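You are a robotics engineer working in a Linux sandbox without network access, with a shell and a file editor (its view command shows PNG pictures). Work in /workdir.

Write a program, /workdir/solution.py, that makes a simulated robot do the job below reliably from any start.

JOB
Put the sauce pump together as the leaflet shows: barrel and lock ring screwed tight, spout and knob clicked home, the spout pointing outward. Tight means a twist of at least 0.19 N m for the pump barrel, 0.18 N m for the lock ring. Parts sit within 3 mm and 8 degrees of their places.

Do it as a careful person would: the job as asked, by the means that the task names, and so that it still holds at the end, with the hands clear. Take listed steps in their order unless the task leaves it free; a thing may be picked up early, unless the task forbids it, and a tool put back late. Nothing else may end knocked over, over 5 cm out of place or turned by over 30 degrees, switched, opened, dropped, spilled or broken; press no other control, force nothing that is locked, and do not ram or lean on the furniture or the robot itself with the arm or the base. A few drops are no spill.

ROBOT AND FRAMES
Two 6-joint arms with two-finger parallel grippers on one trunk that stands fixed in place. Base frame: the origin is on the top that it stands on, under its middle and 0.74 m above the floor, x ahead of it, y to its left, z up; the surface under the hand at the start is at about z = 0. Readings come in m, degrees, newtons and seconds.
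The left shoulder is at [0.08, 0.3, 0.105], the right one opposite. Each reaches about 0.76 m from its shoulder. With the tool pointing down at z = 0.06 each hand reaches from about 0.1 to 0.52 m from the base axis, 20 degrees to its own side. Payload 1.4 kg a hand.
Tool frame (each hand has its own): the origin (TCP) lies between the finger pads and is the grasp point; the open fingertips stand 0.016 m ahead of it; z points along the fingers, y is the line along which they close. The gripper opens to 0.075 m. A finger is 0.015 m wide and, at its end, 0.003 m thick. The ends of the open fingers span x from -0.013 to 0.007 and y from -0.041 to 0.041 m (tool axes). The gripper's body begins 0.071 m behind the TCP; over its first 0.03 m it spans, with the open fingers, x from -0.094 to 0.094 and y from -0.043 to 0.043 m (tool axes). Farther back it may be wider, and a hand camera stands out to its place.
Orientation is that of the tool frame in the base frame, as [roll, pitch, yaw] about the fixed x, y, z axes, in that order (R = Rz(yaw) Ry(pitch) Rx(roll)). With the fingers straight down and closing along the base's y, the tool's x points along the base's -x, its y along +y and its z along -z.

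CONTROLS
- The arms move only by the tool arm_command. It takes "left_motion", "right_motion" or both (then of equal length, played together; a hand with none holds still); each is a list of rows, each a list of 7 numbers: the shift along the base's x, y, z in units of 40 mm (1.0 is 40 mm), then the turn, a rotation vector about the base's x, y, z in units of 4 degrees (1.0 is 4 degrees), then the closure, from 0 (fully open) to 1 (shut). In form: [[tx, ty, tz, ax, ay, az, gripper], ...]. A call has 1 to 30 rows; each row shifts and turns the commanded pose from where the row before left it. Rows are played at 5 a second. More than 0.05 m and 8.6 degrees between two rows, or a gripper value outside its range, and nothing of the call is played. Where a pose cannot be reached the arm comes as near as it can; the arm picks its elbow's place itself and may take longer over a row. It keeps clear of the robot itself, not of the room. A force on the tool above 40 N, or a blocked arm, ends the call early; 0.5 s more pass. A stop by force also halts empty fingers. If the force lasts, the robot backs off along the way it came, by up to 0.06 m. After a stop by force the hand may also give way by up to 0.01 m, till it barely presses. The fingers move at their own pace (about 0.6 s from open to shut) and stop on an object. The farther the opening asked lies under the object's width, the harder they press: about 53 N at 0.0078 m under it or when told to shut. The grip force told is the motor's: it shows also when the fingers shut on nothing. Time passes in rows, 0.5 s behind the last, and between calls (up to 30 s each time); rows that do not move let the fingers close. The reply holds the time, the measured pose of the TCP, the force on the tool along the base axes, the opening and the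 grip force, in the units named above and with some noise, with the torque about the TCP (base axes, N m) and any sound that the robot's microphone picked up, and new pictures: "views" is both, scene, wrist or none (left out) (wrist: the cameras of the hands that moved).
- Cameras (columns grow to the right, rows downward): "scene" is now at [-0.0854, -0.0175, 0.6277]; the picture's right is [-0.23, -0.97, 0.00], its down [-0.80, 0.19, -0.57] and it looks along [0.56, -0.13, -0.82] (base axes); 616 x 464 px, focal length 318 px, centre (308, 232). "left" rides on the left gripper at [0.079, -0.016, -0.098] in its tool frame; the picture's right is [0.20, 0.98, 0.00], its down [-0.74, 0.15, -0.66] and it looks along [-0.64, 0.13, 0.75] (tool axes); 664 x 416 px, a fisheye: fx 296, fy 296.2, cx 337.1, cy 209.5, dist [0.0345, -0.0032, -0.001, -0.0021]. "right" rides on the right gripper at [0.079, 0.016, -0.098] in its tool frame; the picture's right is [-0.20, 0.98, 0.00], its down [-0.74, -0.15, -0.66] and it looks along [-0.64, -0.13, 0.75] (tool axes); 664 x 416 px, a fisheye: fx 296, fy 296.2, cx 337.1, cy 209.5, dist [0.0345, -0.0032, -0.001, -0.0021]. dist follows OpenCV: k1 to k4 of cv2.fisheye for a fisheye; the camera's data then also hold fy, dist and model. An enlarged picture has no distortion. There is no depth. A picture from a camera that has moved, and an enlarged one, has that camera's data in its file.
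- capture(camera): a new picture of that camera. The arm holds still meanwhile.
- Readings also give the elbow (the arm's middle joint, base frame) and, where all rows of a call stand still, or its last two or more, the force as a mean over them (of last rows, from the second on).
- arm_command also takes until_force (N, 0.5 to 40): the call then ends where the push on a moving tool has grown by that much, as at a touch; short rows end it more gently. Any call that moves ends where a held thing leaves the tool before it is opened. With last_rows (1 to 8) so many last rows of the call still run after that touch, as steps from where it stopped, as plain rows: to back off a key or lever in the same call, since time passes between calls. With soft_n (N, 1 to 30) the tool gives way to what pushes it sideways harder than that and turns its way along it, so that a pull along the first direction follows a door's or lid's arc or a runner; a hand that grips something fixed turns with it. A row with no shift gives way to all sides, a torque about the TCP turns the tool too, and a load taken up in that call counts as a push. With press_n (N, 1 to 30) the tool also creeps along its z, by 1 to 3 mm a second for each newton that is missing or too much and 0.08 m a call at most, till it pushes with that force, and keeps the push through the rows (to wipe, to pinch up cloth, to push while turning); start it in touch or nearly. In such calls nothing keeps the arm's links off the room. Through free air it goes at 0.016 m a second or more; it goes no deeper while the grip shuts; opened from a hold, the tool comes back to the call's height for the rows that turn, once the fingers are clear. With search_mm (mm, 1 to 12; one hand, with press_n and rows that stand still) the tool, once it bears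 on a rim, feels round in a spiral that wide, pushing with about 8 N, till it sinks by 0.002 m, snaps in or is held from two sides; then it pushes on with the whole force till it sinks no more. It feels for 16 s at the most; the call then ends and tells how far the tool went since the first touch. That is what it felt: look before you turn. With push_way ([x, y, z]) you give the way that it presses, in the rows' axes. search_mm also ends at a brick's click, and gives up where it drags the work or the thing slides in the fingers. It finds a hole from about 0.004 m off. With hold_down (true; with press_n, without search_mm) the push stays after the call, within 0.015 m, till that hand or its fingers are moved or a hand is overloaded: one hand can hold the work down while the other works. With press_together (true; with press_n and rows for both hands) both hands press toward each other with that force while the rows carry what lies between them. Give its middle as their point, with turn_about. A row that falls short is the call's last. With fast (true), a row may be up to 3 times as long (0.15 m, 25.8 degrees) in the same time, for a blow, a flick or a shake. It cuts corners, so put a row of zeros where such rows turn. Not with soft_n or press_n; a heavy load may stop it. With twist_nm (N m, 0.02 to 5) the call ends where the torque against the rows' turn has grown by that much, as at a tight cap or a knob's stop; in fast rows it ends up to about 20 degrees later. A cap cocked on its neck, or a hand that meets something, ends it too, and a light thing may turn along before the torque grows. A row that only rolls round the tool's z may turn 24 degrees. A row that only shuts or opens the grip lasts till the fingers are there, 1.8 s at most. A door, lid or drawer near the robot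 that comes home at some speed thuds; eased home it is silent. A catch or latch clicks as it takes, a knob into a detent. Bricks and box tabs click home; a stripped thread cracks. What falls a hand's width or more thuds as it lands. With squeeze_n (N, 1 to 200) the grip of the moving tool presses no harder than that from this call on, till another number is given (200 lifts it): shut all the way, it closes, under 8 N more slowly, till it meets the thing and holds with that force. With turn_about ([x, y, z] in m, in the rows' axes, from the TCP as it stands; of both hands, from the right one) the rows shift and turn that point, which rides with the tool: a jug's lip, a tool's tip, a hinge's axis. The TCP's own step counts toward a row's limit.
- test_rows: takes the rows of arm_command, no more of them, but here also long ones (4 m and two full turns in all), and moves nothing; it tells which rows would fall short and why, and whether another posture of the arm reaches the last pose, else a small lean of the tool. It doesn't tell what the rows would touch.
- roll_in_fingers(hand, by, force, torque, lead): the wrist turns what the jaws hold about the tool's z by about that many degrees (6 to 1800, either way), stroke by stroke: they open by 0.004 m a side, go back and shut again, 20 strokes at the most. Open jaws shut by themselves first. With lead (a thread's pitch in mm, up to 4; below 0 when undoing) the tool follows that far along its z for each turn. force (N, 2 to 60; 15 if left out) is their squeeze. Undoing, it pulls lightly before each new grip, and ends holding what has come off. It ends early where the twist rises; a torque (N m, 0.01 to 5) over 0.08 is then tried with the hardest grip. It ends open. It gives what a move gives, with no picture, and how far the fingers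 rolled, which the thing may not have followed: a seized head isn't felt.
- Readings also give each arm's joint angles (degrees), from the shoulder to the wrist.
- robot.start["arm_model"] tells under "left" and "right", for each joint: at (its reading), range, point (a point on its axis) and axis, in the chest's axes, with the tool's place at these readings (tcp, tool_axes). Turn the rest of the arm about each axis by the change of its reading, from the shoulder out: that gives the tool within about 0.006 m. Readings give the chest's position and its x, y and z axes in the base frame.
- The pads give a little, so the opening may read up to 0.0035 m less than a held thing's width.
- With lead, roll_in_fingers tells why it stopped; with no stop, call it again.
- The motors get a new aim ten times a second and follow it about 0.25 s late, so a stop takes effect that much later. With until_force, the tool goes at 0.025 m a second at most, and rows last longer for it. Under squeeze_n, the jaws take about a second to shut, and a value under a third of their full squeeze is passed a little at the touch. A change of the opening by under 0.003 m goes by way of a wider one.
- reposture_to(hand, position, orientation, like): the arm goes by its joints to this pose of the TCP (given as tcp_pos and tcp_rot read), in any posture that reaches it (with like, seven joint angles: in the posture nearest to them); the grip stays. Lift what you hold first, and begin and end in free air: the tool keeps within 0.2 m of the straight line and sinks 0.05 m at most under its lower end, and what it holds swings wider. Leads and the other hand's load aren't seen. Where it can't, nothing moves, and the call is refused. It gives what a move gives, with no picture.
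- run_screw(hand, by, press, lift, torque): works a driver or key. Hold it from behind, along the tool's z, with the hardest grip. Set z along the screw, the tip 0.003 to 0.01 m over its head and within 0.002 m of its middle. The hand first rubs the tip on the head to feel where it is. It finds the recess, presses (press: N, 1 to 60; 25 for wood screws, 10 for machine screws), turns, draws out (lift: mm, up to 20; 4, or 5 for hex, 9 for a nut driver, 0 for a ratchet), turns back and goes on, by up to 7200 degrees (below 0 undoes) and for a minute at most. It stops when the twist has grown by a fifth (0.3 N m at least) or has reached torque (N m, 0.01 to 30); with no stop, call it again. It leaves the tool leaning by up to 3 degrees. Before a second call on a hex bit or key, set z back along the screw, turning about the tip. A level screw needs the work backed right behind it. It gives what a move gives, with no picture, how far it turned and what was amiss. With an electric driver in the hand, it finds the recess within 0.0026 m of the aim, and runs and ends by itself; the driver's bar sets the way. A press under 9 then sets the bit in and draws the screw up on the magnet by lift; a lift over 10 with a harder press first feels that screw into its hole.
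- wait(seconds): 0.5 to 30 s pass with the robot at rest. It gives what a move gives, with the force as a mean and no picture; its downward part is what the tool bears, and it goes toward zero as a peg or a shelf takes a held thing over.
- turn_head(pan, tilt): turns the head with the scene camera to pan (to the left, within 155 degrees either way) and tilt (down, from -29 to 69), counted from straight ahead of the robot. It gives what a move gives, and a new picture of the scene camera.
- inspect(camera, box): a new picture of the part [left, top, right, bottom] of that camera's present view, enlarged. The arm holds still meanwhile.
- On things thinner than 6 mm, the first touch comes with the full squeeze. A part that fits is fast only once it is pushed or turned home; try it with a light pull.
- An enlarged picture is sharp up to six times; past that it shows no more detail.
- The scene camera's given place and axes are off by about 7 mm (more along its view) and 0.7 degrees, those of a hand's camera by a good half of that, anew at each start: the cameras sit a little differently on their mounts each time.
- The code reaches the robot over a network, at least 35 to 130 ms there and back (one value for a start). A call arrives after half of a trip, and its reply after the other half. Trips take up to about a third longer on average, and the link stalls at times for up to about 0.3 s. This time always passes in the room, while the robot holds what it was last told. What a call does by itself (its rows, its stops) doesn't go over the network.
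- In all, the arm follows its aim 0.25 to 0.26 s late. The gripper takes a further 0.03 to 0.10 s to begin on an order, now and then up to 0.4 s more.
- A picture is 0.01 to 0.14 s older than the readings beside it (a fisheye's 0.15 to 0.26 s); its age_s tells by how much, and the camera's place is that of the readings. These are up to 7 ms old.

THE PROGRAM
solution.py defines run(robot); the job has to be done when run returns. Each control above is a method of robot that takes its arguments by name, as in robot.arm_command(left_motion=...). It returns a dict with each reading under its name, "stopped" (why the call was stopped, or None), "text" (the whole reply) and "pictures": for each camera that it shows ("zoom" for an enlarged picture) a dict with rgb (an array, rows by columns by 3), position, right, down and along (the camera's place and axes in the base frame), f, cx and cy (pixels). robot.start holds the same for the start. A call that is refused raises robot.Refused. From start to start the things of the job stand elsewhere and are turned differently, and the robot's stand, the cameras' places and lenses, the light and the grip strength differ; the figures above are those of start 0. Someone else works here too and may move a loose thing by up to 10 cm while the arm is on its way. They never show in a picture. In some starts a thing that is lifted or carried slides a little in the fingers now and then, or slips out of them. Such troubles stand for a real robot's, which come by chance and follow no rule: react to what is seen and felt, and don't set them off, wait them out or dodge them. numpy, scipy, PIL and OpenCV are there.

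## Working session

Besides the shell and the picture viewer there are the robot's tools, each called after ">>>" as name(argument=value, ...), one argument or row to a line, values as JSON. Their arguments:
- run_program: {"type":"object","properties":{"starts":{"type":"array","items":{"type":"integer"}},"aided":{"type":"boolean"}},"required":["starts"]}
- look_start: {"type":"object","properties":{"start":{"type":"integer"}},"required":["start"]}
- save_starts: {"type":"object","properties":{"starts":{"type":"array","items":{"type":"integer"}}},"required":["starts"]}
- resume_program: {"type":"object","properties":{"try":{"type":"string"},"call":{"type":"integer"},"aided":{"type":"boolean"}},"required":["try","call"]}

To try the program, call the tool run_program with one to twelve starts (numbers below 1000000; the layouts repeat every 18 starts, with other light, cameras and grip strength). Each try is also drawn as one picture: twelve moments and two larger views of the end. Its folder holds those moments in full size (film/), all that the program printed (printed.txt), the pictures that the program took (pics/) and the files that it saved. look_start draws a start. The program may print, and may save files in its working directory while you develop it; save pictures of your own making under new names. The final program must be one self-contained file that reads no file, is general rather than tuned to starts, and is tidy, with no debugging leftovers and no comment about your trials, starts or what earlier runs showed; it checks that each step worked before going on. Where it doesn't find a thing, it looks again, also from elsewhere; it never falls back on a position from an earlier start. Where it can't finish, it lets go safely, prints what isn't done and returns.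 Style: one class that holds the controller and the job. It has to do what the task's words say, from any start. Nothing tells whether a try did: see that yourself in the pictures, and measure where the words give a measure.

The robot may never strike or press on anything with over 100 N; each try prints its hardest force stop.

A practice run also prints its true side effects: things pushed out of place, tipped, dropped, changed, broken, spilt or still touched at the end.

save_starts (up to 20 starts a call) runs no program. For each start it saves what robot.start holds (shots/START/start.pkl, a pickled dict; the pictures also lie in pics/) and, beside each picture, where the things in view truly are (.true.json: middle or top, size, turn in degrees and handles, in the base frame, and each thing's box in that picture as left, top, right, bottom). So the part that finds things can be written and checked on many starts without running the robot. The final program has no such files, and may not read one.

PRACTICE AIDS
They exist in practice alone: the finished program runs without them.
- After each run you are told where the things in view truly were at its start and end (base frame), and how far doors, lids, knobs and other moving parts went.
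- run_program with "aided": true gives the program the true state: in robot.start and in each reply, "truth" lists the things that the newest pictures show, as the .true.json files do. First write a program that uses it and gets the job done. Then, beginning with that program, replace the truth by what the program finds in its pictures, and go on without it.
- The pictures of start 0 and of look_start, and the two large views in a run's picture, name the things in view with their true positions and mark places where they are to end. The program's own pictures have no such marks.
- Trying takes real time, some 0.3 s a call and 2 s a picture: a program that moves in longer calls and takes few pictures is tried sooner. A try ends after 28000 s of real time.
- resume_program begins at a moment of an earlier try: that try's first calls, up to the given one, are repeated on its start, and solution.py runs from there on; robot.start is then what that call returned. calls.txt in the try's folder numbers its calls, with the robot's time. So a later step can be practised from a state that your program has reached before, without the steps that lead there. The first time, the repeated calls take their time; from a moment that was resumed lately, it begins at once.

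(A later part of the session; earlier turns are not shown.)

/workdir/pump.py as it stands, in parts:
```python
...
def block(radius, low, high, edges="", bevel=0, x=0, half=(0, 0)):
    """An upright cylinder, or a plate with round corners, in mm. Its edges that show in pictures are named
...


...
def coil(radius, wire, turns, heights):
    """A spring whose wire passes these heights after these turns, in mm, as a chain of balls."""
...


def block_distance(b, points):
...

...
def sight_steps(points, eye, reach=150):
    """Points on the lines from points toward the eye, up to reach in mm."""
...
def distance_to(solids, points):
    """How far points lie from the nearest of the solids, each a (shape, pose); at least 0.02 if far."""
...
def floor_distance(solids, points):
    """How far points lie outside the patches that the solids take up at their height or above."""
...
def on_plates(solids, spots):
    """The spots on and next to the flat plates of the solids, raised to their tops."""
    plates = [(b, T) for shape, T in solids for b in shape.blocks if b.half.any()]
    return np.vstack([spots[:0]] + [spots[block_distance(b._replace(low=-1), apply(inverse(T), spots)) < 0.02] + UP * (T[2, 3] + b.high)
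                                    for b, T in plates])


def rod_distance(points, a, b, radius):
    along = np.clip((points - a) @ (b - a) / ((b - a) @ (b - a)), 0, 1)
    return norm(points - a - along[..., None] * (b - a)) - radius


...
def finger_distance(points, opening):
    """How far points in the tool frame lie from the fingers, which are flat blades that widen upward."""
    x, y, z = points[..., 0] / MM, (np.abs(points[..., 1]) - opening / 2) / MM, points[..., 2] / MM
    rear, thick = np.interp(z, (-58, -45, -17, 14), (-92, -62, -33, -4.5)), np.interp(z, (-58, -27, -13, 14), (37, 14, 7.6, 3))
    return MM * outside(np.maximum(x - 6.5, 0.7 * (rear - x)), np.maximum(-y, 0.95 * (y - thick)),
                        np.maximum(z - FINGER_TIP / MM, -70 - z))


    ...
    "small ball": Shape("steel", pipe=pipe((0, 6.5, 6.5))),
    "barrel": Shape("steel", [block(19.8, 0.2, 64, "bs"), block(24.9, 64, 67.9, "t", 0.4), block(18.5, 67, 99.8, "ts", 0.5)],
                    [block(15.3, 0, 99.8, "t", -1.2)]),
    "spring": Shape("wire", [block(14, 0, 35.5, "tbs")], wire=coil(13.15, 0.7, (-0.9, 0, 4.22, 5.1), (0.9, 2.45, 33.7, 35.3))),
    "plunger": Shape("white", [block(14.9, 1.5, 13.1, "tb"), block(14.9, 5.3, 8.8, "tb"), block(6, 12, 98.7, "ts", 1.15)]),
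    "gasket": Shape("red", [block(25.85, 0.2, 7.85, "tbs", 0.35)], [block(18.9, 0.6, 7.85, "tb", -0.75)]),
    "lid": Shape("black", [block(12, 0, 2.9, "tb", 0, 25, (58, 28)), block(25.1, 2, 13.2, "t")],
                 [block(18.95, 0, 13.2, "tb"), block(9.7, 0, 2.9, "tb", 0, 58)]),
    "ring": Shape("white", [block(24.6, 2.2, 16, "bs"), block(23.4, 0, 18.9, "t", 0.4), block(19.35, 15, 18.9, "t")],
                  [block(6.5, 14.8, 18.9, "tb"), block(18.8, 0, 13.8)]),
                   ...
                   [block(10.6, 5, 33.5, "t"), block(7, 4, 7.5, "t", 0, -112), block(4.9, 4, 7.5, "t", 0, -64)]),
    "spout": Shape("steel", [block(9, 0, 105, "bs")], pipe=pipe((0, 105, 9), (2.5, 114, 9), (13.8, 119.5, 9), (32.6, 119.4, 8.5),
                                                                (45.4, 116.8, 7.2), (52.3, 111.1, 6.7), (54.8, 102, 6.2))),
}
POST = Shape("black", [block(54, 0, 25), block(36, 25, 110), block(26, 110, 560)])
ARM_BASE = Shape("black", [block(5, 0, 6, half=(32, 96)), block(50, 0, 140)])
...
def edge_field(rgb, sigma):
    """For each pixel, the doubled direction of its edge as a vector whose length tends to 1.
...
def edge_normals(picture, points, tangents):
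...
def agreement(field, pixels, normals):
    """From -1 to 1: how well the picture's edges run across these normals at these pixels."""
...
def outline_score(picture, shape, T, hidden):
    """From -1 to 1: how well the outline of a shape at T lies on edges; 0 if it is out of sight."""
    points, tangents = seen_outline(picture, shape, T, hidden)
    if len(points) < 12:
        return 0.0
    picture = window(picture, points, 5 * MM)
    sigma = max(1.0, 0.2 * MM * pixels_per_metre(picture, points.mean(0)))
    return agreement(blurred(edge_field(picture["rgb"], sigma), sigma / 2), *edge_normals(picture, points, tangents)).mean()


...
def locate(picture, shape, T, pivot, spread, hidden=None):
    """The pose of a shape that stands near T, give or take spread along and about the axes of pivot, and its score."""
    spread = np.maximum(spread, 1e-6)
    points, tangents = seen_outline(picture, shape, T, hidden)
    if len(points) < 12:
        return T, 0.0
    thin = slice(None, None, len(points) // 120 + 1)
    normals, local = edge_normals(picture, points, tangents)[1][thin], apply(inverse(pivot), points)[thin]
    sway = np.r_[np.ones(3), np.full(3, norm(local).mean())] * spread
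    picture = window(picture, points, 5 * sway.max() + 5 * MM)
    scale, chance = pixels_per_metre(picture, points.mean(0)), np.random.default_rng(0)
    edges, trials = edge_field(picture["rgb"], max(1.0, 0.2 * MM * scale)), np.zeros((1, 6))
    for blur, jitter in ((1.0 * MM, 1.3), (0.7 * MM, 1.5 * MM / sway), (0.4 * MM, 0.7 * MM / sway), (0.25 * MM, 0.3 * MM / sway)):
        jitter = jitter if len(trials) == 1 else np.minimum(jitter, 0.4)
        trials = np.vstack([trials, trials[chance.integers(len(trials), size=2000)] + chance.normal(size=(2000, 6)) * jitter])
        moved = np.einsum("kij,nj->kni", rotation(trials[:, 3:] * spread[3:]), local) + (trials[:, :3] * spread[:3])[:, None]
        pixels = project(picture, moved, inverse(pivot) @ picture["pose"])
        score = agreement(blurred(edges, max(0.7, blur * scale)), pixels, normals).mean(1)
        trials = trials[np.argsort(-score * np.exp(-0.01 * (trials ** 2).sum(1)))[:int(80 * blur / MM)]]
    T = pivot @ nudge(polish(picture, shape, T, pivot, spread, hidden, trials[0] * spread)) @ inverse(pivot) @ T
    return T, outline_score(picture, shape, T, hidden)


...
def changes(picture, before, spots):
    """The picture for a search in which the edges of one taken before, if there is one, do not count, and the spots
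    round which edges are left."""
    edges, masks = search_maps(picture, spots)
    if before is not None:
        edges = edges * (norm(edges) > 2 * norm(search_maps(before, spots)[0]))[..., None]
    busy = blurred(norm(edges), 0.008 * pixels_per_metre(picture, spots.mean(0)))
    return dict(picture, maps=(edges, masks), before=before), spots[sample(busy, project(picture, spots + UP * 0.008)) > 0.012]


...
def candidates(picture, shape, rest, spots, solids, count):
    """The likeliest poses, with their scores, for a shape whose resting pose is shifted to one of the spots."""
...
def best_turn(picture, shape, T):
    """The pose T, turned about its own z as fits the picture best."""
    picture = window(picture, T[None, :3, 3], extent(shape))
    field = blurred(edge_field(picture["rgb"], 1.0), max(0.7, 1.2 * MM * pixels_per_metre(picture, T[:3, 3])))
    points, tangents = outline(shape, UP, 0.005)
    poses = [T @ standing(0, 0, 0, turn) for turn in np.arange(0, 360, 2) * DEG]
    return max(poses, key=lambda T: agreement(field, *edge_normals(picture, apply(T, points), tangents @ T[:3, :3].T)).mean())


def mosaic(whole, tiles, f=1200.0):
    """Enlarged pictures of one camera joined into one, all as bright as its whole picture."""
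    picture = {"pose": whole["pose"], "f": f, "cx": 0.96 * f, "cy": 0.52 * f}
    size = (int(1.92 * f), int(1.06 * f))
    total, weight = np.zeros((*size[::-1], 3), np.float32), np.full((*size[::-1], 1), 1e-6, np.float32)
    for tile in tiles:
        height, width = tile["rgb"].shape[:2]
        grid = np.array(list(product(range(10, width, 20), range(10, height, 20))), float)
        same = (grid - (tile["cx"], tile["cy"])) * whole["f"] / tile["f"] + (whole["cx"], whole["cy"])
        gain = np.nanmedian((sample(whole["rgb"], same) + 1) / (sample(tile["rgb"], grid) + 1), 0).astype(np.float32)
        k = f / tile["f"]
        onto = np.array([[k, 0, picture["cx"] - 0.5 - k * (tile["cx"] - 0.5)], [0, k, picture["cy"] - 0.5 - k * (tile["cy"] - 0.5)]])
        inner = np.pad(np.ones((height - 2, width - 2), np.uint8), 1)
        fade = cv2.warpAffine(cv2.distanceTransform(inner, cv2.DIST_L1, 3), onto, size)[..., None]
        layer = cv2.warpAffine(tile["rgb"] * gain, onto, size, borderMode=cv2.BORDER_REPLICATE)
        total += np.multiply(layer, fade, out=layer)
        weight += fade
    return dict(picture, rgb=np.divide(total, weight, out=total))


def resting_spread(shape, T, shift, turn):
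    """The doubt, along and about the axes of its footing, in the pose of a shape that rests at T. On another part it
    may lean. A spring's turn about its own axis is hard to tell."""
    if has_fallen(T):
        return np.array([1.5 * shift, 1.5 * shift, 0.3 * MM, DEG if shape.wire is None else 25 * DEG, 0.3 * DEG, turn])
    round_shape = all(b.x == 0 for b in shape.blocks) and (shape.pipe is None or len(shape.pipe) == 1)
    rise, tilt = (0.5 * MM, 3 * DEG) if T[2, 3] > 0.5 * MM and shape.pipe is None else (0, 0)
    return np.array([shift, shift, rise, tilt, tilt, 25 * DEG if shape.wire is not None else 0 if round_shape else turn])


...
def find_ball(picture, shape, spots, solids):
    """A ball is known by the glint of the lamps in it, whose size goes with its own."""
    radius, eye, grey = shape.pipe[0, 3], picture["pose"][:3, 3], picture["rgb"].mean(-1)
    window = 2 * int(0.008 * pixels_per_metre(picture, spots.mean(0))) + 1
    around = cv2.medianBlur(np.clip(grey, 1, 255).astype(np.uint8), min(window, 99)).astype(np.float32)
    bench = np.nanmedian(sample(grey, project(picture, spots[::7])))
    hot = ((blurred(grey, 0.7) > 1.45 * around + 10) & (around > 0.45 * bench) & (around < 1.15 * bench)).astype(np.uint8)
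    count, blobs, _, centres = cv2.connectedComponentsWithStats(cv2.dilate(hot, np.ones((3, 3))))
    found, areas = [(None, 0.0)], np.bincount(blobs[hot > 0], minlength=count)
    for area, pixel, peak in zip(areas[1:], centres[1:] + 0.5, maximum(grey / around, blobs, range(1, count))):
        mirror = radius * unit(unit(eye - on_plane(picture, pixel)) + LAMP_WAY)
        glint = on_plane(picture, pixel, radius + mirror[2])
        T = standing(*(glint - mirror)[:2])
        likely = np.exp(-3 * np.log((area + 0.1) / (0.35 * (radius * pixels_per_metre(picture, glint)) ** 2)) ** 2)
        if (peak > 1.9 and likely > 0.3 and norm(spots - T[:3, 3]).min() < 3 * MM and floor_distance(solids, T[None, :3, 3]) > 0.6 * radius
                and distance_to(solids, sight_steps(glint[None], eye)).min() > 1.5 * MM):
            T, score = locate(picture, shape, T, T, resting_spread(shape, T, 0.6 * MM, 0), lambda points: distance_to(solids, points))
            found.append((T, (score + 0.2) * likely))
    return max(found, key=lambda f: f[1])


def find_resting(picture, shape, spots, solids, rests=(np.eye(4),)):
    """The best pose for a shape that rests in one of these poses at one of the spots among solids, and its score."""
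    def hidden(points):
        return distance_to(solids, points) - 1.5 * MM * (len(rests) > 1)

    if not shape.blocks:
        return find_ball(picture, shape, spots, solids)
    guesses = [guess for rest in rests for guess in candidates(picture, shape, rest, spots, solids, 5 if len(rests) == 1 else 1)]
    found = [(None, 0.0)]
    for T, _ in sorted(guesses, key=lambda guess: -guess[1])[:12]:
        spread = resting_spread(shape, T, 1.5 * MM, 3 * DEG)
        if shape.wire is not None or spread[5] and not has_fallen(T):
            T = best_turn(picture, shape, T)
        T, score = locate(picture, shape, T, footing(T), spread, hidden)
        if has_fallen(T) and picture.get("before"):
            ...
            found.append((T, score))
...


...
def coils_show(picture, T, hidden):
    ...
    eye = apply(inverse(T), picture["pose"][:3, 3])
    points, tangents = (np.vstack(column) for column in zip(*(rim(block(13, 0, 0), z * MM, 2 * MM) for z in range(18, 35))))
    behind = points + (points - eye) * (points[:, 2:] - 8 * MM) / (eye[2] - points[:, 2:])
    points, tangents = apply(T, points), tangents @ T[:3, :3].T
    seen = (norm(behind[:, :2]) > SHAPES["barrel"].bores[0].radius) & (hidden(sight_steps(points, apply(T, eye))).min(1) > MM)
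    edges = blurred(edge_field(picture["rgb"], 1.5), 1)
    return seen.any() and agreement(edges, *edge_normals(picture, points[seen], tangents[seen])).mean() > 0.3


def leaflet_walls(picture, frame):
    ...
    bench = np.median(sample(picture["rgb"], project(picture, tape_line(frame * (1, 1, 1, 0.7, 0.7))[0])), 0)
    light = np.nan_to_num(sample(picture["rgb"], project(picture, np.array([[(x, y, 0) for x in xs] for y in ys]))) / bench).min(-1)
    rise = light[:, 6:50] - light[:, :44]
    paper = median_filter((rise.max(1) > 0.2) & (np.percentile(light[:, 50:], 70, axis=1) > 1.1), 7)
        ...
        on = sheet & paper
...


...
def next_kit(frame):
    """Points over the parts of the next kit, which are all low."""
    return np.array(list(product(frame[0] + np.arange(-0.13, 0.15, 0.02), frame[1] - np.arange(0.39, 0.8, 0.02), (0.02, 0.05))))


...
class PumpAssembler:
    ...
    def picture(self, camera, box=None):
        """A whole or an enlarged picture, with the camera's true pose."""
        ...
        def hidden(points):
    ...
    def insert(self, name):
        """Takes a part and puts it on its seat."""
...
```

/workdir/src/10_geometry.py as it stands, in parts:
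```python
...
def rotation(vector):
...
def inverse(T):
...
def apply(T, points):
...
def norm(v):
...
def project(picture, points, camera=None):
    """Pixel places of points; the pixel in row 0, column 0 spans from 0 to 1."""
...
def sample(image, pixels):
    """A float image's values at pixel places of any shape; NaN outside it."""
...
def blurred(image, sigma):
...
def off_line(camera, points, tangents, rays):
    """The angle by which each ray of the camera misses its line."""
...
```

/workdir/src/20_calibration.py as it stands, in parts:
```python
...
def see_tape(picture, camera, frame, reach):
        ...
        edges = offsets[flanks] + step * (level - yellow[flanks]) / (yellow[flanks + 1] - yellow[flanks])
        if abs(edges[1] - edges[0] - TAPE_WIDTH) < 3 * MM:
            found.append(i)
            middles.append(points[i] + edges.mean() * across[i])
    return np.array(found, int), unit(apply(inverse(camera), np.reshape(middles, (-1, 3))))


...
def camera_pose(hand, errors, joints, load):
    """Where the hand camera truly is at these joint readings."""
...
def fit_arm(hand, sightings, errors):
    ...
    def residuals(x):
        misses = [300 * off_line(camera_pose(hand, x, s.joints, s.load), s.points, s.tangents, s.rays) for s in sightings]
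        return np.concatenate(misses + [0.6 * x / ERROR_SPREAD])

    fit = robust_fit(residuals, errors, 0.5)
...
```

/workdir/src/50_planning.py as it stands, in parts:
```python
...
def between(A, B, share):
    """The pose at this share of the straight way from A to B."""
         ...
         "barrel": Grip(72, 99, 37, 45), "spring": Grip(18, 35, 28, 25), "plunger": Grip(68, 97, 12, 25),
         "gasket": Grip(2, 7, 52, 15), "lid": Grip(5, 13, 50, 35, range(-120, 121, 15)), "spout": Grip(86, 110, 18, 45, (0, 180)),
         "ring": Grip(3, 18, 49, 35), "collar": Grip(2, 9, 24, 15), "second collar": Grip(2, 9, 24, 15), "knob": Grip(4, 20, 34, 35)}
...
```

```bash
cd /workdir && cat > tmp/e1.py <<'E'
import sys; sys.path.insert(0,'dev'); from ed import *
sub(C2,'''        misses = [300 * off_line(camera_pose(hand, x, s.joints, s.load), s.points, s.tangents, s.rays) for s in sightings]
''','''        misses = [300 * off_line(camera_pose(hand, x, s.joints, s.load), s.points, s.tangents, s.rays)
                  for s in sightings]
''')
between(S,'''    plates = [(b, T) for shape''','''def rod_distance''','''    plates = [(b._replace(low=-1), T) for shape, T in solids for b in shape.blocks if b.half.any()]
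    tops = [spots[block_distance(b, apply(inverse(T), spots)) < 0.02] + UP * (T[2, 3] + b.high) for b, T in plates]
    return np.vstack([spots[:0], *tops])


''')
sub(S,'''    rear, thick = np.interp(z, (-58, -45, -17, 14), (-92, -62, -33, -4.5)), np.interp(z, (-58, -27, -13, 14), (37, 14, 7.6, 3))
''','''    rear = np.interp(z, (-58, -45, -17, 14), (-92, -62, -33, -4.5))
    thick = np.interp(z, (-58, -27, -13, 14), (37, 14, 7.6, 3))
''')
between(PA,'''    "barrel": Shape''','''    "gasket"''','''    "barrel": Shape("steel", [block(19.8, 0.2, 64, "bs"), block(24.9, 64, 67.9, "t", 0.4),
                              block(18.5, 67, 99.8, "ts", 0.5)],
                    [block(15.3, 0, 99.8, "t", -1.2)]),
    "spring": Shape("wire", [block(14, 0, 35.5, "tbs")],
                    wire=coil(13.15, 0.7, (-0.9, 0, 4.22, 5.1), (0.9, 2.45, 33.7, 35.3))),
    "plunger": Shape("white", [block(14.9, 1.5, 13.1, "tb"), block(14.9, 5.3, 8.8, "tb"),
                               block(6, 12, 98.7, "ts", 1.15)]),
''')
between(PA,'''    "spout": Shape''','''}
POST''','''    "spout": Shape("steel", [block(9, 0, 105, "bs")],
                   pipe=pipe((0, 105, 9), (2.5, 114, 9), (13.8, 119.5, 9), (32.6, 119.4, 8.5), (45.4, 116.8, 7.2),
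                             (52.3, 111.1, 6.7), (54.8, 102, 6.2))),
''')
sub(V,'''    return agreement(blurred(edge_field(picture["rgb"], sigma), sigma / 2), *edge_normals(picture, points, tangents)).mean()
''','''    edges = blurred(edge_field(picture["rgb"], sigma), sigma / 2)
    return agreement(edges, *edge_normals(picture, points, tangents)).mean()
''')
between(V,'''    for blur, jitter in ((1.0''','''        score = agreement(blurred(edges, max(0.7, blur''','''    for blur, stride in ((1.0 * MM, None), (0.7 * MM, 1.5 * MM), (0.4 * MM, 0.7 * MM), (0.25 * MM, 0.3 * MM)):
        jitter = np.minimum(stride / sway, 0.4) if stride else 1.3
        parents = trials[chance.integers(len(trials), size=2000)]
        trials = np.vstack([trials, parents + chance.normal(size=(2000, 6)) * jitter])
        turned = np.einsum("kij,nj->kni", rotation(trials[:, 3:] * spread[3:]), local)
        pixels = project(picture, turned + (trials[:, :3] * spread[:3])[:, None], inverse(pivot) @ picture["pose"])
''')
sub(V,'''    return dict(picture, maps=(edges, masks), before=before), spots[sample(busy, project(picture, spots + UP * 0.008)) > 0.012]
''','''    changed = sample(busy, project(picture, spots + UP * 0.008)) > 0.012
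    return dict(picture, maps=(edges, masks), before=before), spots[changed]
''')
sub(V,'''    return max(poses, key=lambda T: agreement(field, *edge_normals(picture, apply(T, points), tangents @ T[:3, :3].T)).mean())
''','''    scores = [agreement(field, *edge_normals(picture, apply(U, points), tangents @ U[:3, :3].T)).mean() for U in poses]
    return poses[np.argmax(scores)]
''')
sub(V,'''(tile["cx"] - 0.5)], [0, k,''','''(tile["cx"] - 0.5)],
                         [0, k,''')
sub(V,'''    return np.array([shift, shift, rise, tilt, tilt, 25 * DEG if shape.wire is not None else 0 if round_shape else turn])
''','''    spin = 25 * DEG if shape.wire is not None else 0 if round_shape else turn
    return np.array([shift, shift, rise, tilt, tilt, spin])
''')
sub(V,'''    hot = ((blurred(grey, 0.7) > 1.45 * around + 10) & (around > 0.45 * bench) & (around < 1.15 * bench)).astype(np.uint8)
    count, blobs, _, centres = cv2.connectedComponentsWithStats(cv2.dilate(hot, np.ones((3, 3))))
''','''    hot = (blurred(grey, 0.7) > 1.45 * around + 10) & (around > 0.45 * bench) & (around < 1.15 * bench)
    count, blobs, _, centres = cv2.connectedComponentsWithStats(cv2.dilate(hot.astype(np.uint8), np.ones((3, 3))))
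''')
sub(V,'np.bincount(blobs[hot > 0], minlength=count)','np.bincount(blobs[hot], minlength=count)')
sub(V,'''< 3 * MM and floor_distance(solids, T[None, :3, 3]) > 0.6 * radius
''','''< 3 * MM
                and floor_distance(solids, T[None, :3, 3]) > 0.6 * radius
''')
sub(V,'''resting_spread(shape, T, 0.6 * MM, 0), lambda points: distance_to(solids, points))''','''resting_spread(shape, T, 0.6 * MM, 0),
                              lambda points: distance_to(solids, points))''')
sub(V,'''    guesses = [guess for rest in rests for guess in candidates(picture, shape, rest, spots, solids, 5 if len(rests) == 1 else 1)]
''','''    count = 5 if len(rests) == 1 else 1
    guesses = [guess for rest in rests for guess in candidates(picture, shape, rest, spots, solids, count)]
''')
sub(V,'''    points, tangents = (np.vstack(column) for column in zip(*(rim(block(13, 0, 0), z * MM, 2 * MM) for z in range(18, 35))))
''','''    rims = [rim(block(13, 0, 0), z * MM, 2 * MM) for z in range(18, 35)]
    points, tangents = (np.vstack(column) for column in zip(*rims))
''')
sub(V,'''    seen = (norm(behind[:, :2]) > SHAPES["barrel"].bores[0].radius) & (hidden(sight_steps(points, apply(T, eye))).min(1) > MM)
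''','''    before_wall = norm(behind[:, :2]) > SHAPES["barrel"].bores[0].radius
    seen = before_wall & (hidden(sight_steps(points, apply(T, eye))).min(1) > MM)
''')
sub(V,'''    light = np.nan_to_num(sample(picture["rgb"], project(picture, np.array([[(x, y, 0) for x in xs] for y in ys]))) / bench).min(-1)
''','''    grid = np.array([[(x, y, 0) for x in xs] for y in ys])
    light = np.nan_to_num(sample(picture["rgb"], project(picture, grid)) / bench).min(-1)
''')
sub(V,'''    return np.array(list(product(frame[0] + np.arange(-0.13, 0.15, 0.02), frame[1] - np.arange(0.39, 0.8, 0.02), (0.02, 0.05))))''',
'''    xs, ys = frame[0] + np.arange(-0.13, 0.15, 0.02), frame[1] - np.arange(0.39, 0.8, 0.02)
    return np.array(list(product(xs, ys, (0.02, 0.05))))''')
E
python3 tmp/e1.py && cat src/50_planning.py
```

```text
# ---------------------------------------------------------------- planning

Arm = namedtuple("Arm", "hand errors mount")
SAFE_LEVEL = 0.13
KNOT_MARGINS = np.array([[4, 4, 13, 4, 4, 4], [-4, -4, -15, -4, -4, -4]]) * DEG      # a stretched arm misreads forces
SURFACES = {name: surface(shape) for name, shape in SHAPES.items()}
FIXTURE_POINTS = np.vstack([apply(T, surface(shape, 0.015)) for shape, T in FIXTURES])
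HAND_CORNERS = MM * np.array([(x, y, z) for y in (-50, 50) for x, z in ((-94, -58), (8, -58))]
                             + [(x, 0, z) for x, z in ((84, -76), (104, -84), (112, -104), (-92, -58), (-33, -17))])


def tool_pose(arm, q):
    """Where the fingers truly are at these joint readings."""
    return camera_pose(arm.hand, arm.errors, q, gravity_load(arm.hand, q)) @ inverse(arm.mount)


def joints_for(arm, T):
    """The joint readings at which the fingers truly are at T."""
    drawn = inverse(nudge(arm.errors[:6])) @ T @ arm.mount @ inverse(nominal_mount(arm.hand) @ nudge(arm.errors[18:]))
    q = joint_angles(arm.hand, drawn) - arm.errors[6:12]
    return q - arm.errors[12:18] * gravity_load(arm.hand, q)


def joint_limits(arm):
    """The readings between which the joints are in range, both as read and as they truly stand."""
    offsets = [arm.errors[6:12], np.zeros(6)] if arm.errors.any() else np.array([[-6], [6]]) * DEG
    return JOINT_LOW - np.min(offsets, 0), JOINT_HIGH - np.max(offsets, 0)


def joint_room(arm, q):
    low, high = joint_limits(arm)
    return np.minimum(q - low, high - q).min()


def between(A, B, share):
    """The pose at this share of the straight way from A to B."""
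    turn = rotation(share * rotation_vector(B[:3, :3] @ A[:3, :3].T))
    return pose(turn @ A[:3, :3], A[:3, 3] + share * (B - A)[:3, 3])


def gap(A, B):
    """The distance and the angle between two poses."""
    return norm((B - A)[:3, 3]), norm(rotation_vector(B[:3, :3] @ A[:3, :3].T))


def straight(A, B, step, turn_step):
    """Poses on the straight way from A to B, no farther apart than these steps; B is the last."""
    count = int(max(np.array(gap(A, B)) / (step, turn_step))) + 1
    return [between(A, B, (k + 1) / count) for k in range(count)]


def hand_clearance(hand, T, opening, obstacles, load=None):
    """How far the fingers, the gripper's body and the load keep from obstacle points; 0.03 if farther."""
    local = apply(inverse(T), obstacles)
    near = local[(np.abs(local - (0.008, 0, -0.09)) < (0.135, 0.11, 0.135)).all(1)]
    gaps = [finger_distance(near, opening), body_distance(hand, near) - 3 * MM, apply(T, HAND_CORNERS)[:, 2] - 3 * MM]
    if load is not None:
        shape, local = SHAPES[load.name], apply(inverse(load.place), local)
        gaps.append(distance(shape._replace(bores=()), local[norm(local) < extent(shape) + 0.03]))
    return np.concatenate(gaps).min(initial=0.03)


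def arm_clearance(hand, q, obstacles):
    """How far the forearm and the wrist keep from obstacle points, and the hand from the upper arm."""
    frames = link_frames(hand, q)
    lift, elbow, pitch, wrist = (F[:3, 3] for F in frames[1:5])
    high = obstacles[obstacles[:, 2] > min(pitch[2], wrist[2]) - 0.13]
    rods = ((elbow, pitch, 0.04), (pitch, wrist, 0.036), (wrist, apply(frames[4], (-0.065, 0, 0)), 0.033))
    own = rod_distance(apply(frames[-1], HAND_CORNERS), lift, elbow, 0.045)
    return np.concatenate([rod_distance(high, *rod) for rod in rods] + [own]).min(initial=0.03)


def travel_clearance(arm, q, opening, obstacles, load):
    """The least gap at these joint readings, the bench included."""
    T = tool_pose(arm, q)
    lowest = apply(T, [(x, y * (opening / 2 + 0.003), FINGER_TIP) for x in (-0.007, 0.007) for y in (-1, 1)])[:, 2].min()
    if load is not None:
        lowest = min(lowest, apply(T @ load.place, SURFACES[load.name])[:, 2].min())
    return min(lowest, hand_clearance(arm.hand, T, opening, obstacles, load), arm_clearance(arm.hand, q, obstacles))


def joint_steps(hand, knots, step):
    """Joint angles along the knots, so close that no part of the hand goes much farther than step."""
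    path = []
    for a, b in zip(knots, knots[1:]):
        shift, turn = gap(link_frames(hand, a)[-1], link_frames(hand, b)[-1])
        count = int(max(shift, 0.22 * turn, 0.2 * np.abs(b - a).max(), 0.35 * abs(b[0] - a[0])) / step) + 1
        path += list(a + (b - a) * np.arange(1, count + 1)[:, None] / count)
    return path


def free_way(arm, start, goal, opening, obstacles, load):
    """Knots of a way in joint space that keeps clear of the obstacles, or None. An empty hand goes above all
    loose parts if it can, since they may be moved; a load goes low, since it may fall."""
    def clearance(q):
        return travel_clearance(arm, q, opening, obstacles, load)

    def clear(a, b):
        steps = joint_steps(arm.hand, [a, b], 0.01)
        for q in steps[len(steps) // 2::4] + steps:
            places = link_frames(arm.hand, q)[-1][:3, 3]
            if clearance(q) < min([0.016] + [room - MM + 0.1 * norm(places - end) for end, room in ends]):
                return False
        return True

    def raised(q, height):
        return np.clip(joints_for(arm, shifted(tool_pose(arm, q), UP * height)), *limits)

    limits = joint_limits(arm) + KNOT_MARGINS
    ends = [(link_frames(arm.hand, q)[-1][:3, 3], clearance(q)) for q in (start, goal)]
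    heights = [tool_pose(arm, q)[2, 3] for q in (start, goal)]
    levels = sorted(min(heights) + np.arange(0, 0.35, 0.025), key=lambda level: load is None and level < SAFE_LEVEL)
    ways = [[start, *(raised(q, level - z) for q, z in zip((start, goal), heights) if z < level), goal] for level in levels]
    chance = np.random.default_rng(0)
    for _ in range(150):
        sway = chance.normal(size=6) * (20, 20, 12, 8, 5, 20) * DEG
        vias = [raised(q, chance.uniform(0, 0.15)) + sway * chance.uniform() for q in (start, goal)]
        ways.append([start, *np.clip(vias, *limits), goal])
    return next((way for way in ways if all(clear(a, b) for a, b in zip(way, way[1:]))), None)


# Where the fingers take a part: between two heights, across a width (mm), with a force (N), turned against it by one
# of some angles, and at one of some x on its own axes, of which the first is the best.
Grip = namedtuple("Grip", "low high width force turns xs", defaults=((0,), (0,)))
GRIPS = {"foot": Grip(2.5, 16, 56, 45, (0, 180), (26, 2, 50)), "large ball": Grip(2.5, 16.5, 19, 15), "small ball": Grip(2, 11, 13, 15),
         "barrel": Grip(72, 99, 37, 45), "spring": Grip(18, 35, 28, 25), "plunger": Grip(68, 97, 12, 25),
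         "gasket": Grip(2, 7, 52, 15), "lid": Grip(5, 13, 50, 35, range(-120, 121, 15)), "spout": Grip(86, 110, 18, 45, (0, 180)),
         "ring": Grip(3, 18, 49, 35), "collar": Grip(2, 9, 24, 15), "second collar": Grip(2, 9, 24, 15), "knob": Grip(4, 20, 34, 35)}
# How far a part leans when it has fallen over (degrees), and at which heights on its axis the fingers then take it (mm).
Fall = namedtuple("Fall", "lean holds")
FALLS = {"barrel": Fall(85.4, (86, 45)), "spring": Fall(90, (26, 18)), "plunger": Fall(96, (68, 35, 80)),
         "spout": Fall(90, (72, 60, 90, 30)), "ring": Fall(90, (10, 10)), "collar": Fall(90, (5, 5)),
         "second collar": Fall(90, (5, 5)), "knob": Fall(90, (9, 9))}
PITCH, SCREW_SPARE = 0.002, 0.014
# Where a part goes, in the order of the leaflet and in the foot's frame: at x, with its underside at these heights
# (mm). It comes sideways at a height that clears the pump, has to be in line at its entry, is let go at another height
# and ends at its home. It is pushed on with a force (N), or drops the last of the way if that is 0.
Seat = namedtuple("Seat", "x clear entry let_go home force")
SEATS = {"large ball": Seat(0, 30, 30, 29.5, 12, 0), "small ball": Seat(58, 45, 45, 44.5, 18, 0),
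         "barrel": Seat(0, 30, 30, 24, 18, 7), "spring": Seat(0, 118, 118, 103, 30, 0), "plunger": Seat(0, 118, 118, 66, 66, 6),
         "gasket": Seat(0, 165, 118, 86, 86, 6), "lid": Seat(0, 165, 118, 94, 94, 6), "spout": Seat(58, 97, 97, 32, 32, 8),
         "ring": Seat(0, 165, 150, 114, 108, 6), "collar": Seat(0, 165, 165, 130, 127, 0),
         "second collar": Seat(0, 165, 165, 140, 137, 0), "knob": Seat(0, 165, 165, 155, 155, 8)}
INNER_PARTS, SCREWED_PARTS, SNAPPED_PARTS = ("large ball", "small ball", "spring"), ("barrel", "ring"), ("spout", "knob")
# How far a fitted part may sit off its place, along and about its own axes.
PLAY = {"plunger": (0.2 * MM, 0.2 * MM, 0.2 * MM, DEG, DEG, 0), "lid": (0.3 * MM, 0.3 * MM, 0.2 * MM, 0.2 * DEG, 0.2 * DEG, 2 * DEG),
        "spout": (0.2 * MM, 0.2 * MM, 0.2 * MM, 0.3 * DEG, 0.3 * DEG, 2 * DEG)}
SPOUT_IN_STAND = pose(rot_y(2 * DEG), (-MM, 0, 4 * MM))       # it sags toward its hook
TILTS = (0, 10, 15, 20, 30, 40, -10, -20, -30)
Way = namedtuple("Way", "hand turn tilt hold")
Approach = namedtuple("Approach", "merit place tool opening lift")
Load = namedtuple("Load", "name place source")      # a held part, its pose in the tool frame, the approach that took it


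def is_round(name):
    return len(GRIPS[name].turns) == 1


def top(name):
    return SURFACES[name][:, 2].max()


def bottom(name, T):
    return apply(T, SURFACES[name])[:, 2].min()


def spot_under(name, T):
    return apply(T, UP * top(name) / 2) * (1, 1, 0)


def fallen_poses(name):
    """The poses in which a part may lie on the bench with its middle over the origin."""
    rests = [pose(rot_y(FALLS[name].lean * DEG) @ rot_z(roll * DEG)) for roll in ((0,) if is_round(name) else (-87, 87))]
    rests = [shifted(T, (-top(name) / 2, 0, -bottom(name, T))) for T in rests]
    return [standing(0, 0, 0, yaw * DEG) @ T for T in rests for yaw in range(0, 360, 5)]


def pinch(R, point, low):
    """The tool's pose with these axes at which the fingers lie on a point and reach down to the height low."""
    height = low - min(R[2] @ (x, 0, FINGER_TIP) for x in (-0.005, 0.005))
    along = (point[2] - height + R[2, 0] * MM) / R[2, 2]
    return pose(R, point - R @ (-MM, 0, along))


def grasp(name, turn, tilt, hold=0):
    """The tool's pose in the frame of a standing part that it holds with the jaws level."""
    grip = GRIPS[name]
    middle = (grip.low + min(grip.high, grip.low + 20)) / 2
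    return pinch(tool_axes(turn * DEG, tilt * DEG), np.array([grip.xs[hold], 0, middle]) * MM, grip.low * MM)


def grasps(name, T):
    """The tool's poses in the frame of a part that rests at T, by turn, tilt and hold. A fallen part can be stood up
    from hold 0, where the fingers lean toward its base and so still come from above when it stands."""
    if not has_fallen(T):
        return {key: grasp(name, *key) for key in product(GRIPS[name].turns, TILTS, range(len(GRIPS[name].xs)))}
    steep = [(180, 40, 0), (180, 32, 0), (180, 24, 0), (0, -32, 0), (0, -24, 0)]
    points, holds = apply(T, UP * MM * np.array(FALLS[name].holds)[:, None]), {}
    for turn, tilt, hold in steep + list(product((0, 180), (0, 15, 30, 40, -15, -30), range(1, len(points)))):
        R = tool_axes(heading(footing(T)) + turn * DEG, tilt * DEG)
        holds[turn, tilt if hold else 90 - abs(tilt), hold] = inverse(T) @ pinch(R, points[hold], max(points[hold, 2] - 0.01, 2.5 * MM))
    return holds


def off_bench(T):
    """The tool pose T, raised as far as the gripper's body needs to keep off the bench."""
    return shifted(T, UP * max(6 * MM - apply(T, HAND_CORNERS)[:, 2].min(), 0))


def turned_copies(name, T):
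    """The poses that are as good as T for this part."""
    return [T @ standing(0, 0, 0, yaw * DEG) for yaw in (range(0, 360, 15) if is_round(name) and not has_fallen(T) else (0,))]


def posture_merit(arm, T, lift):
    """How easy it is for the arm to come straight down onto T; None if it cannot."""
    low, high = joints_for(arm, T), joints_for(arm, shifted(T, UP * lift))
    room = min(joint_room(arm, low), joint_room(arm, high))
    return None if room < 1.5 * DEG else min(room / (12 * DEG), 1) - 0.4 * abs(low[4]) - 0.25 * abs(low[5])


def best_approach(arm, name, places, held, lift, obstacles, spares=(0.016, 0.008)):
    """Of the part's places, the one where the arm can best open and shut its fingers on it, and rise by lift."""
    width, best = GRIPS[name].width * MM, None
    near = obstacles[norm(obstacles[:, :2] - places[0][:2, 3]) < 0.3]
    merits = [(posture_merit(arm, place @ held, lift), k) for k, place in enumerate(places)]
    for merit, k in sorted((entry for entry in merits if entry[0] is not None), reverse=True):
        if best is not None and merit + 2 < best.merit:
            break
        T = places[k] @ held
        if arm_clearance(arm.hand, joints_for(arm, T), obstacles) < 0.012:
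            continue
        for spare in spares:
            room = min(hand_clearance(arm.hand, shifted(T, UP * z), opening, near)
                       for z, opening in ((0, width), (0, width + spare), (lift / 2, width + spare), (lift, width + spare)))
            total = merit + 1.5 * min(room / 0.012, 1) + 0.5 * spare / spares[0]
            if room > 2 * MM and (best is None or total > best.merit):
                best = Approach(total, places[k], T, width + spare, lift)
            if room > 0.012:
                break
    return best


def best_way(takes, puts):
    """The way of holding a part that suits both sets of approaches best, or None."""
    return max((way for way in takes if way in puts), default=None,
               key=lambda way: takes[way].merit + puts[way].merit - abs(way.tilt) / 20 - 2 * bool(way.hold))


def pick_lift(name):
    """How far the fingers rise from their grip to be clear of the part."""
    return top(name) - GRIPS[name].low * MM + 0.015


def seat_lift(name):
    return max((SEATS[name].clear - SEATS[name].let_go + 10) * MM, pick_lift(name))


def in_line(name, height):
    """The pose, in the foot's frame, of a part in line with its seat at this height in mm."""
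    return standing(SEATS[name].x * MM, 0, height * MM)


def built_before(name):
    """Points on the pump, in the foot's frame, as it stands when this part's turn has come."""
    earlier = list(SEATS)[:list(SEATS).index(name)]
    return np.vstack([SURFACES["foot"]] + [apply(in_line(part, SEATS[part].home), SURFACES[part]) for part in earlier])


TOWERS = {name: cKDTree(points[points[:, 2] > 0.05, :2]) for name in SEATS for points in [built_before(name)]}
SITES = [standing(x, y, 0, yaw * DEG) for x, y, yaw
         in product(np.arange(0.16, 0.29, 0.02), np.arange(-0.06, 0.07, 0.02), (-110, -90, -70, 70, 90, 110))]


def hinders(name, T, site):
    """Whether a loose part is too near to this site for the work there, or to be taken when its turn has come."""
    local = inverse(site) @ T
    room = floor_distance([(SHAPES["foot"], np.eye(4))], apply(local, SURFACES[name][::3]) * (1, 1, 0)).min()
    return room < (0.06 if top(name) > 0.05 else 0.02) or (name in TOWERS and TOWERS[name].query(local[:2, 3])[0] < 0.065)


def awkwardness(site):
    """0 for the site at which both arms work best, and about 1 at the edge of those that will do."""
    return max(abs(site[0, 3] - 0.22) / 0.06, abs(site[1, 3]) / 0.06, abs(abs(heading(site)) - 90 * DEG) / (20 * DEG))
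```

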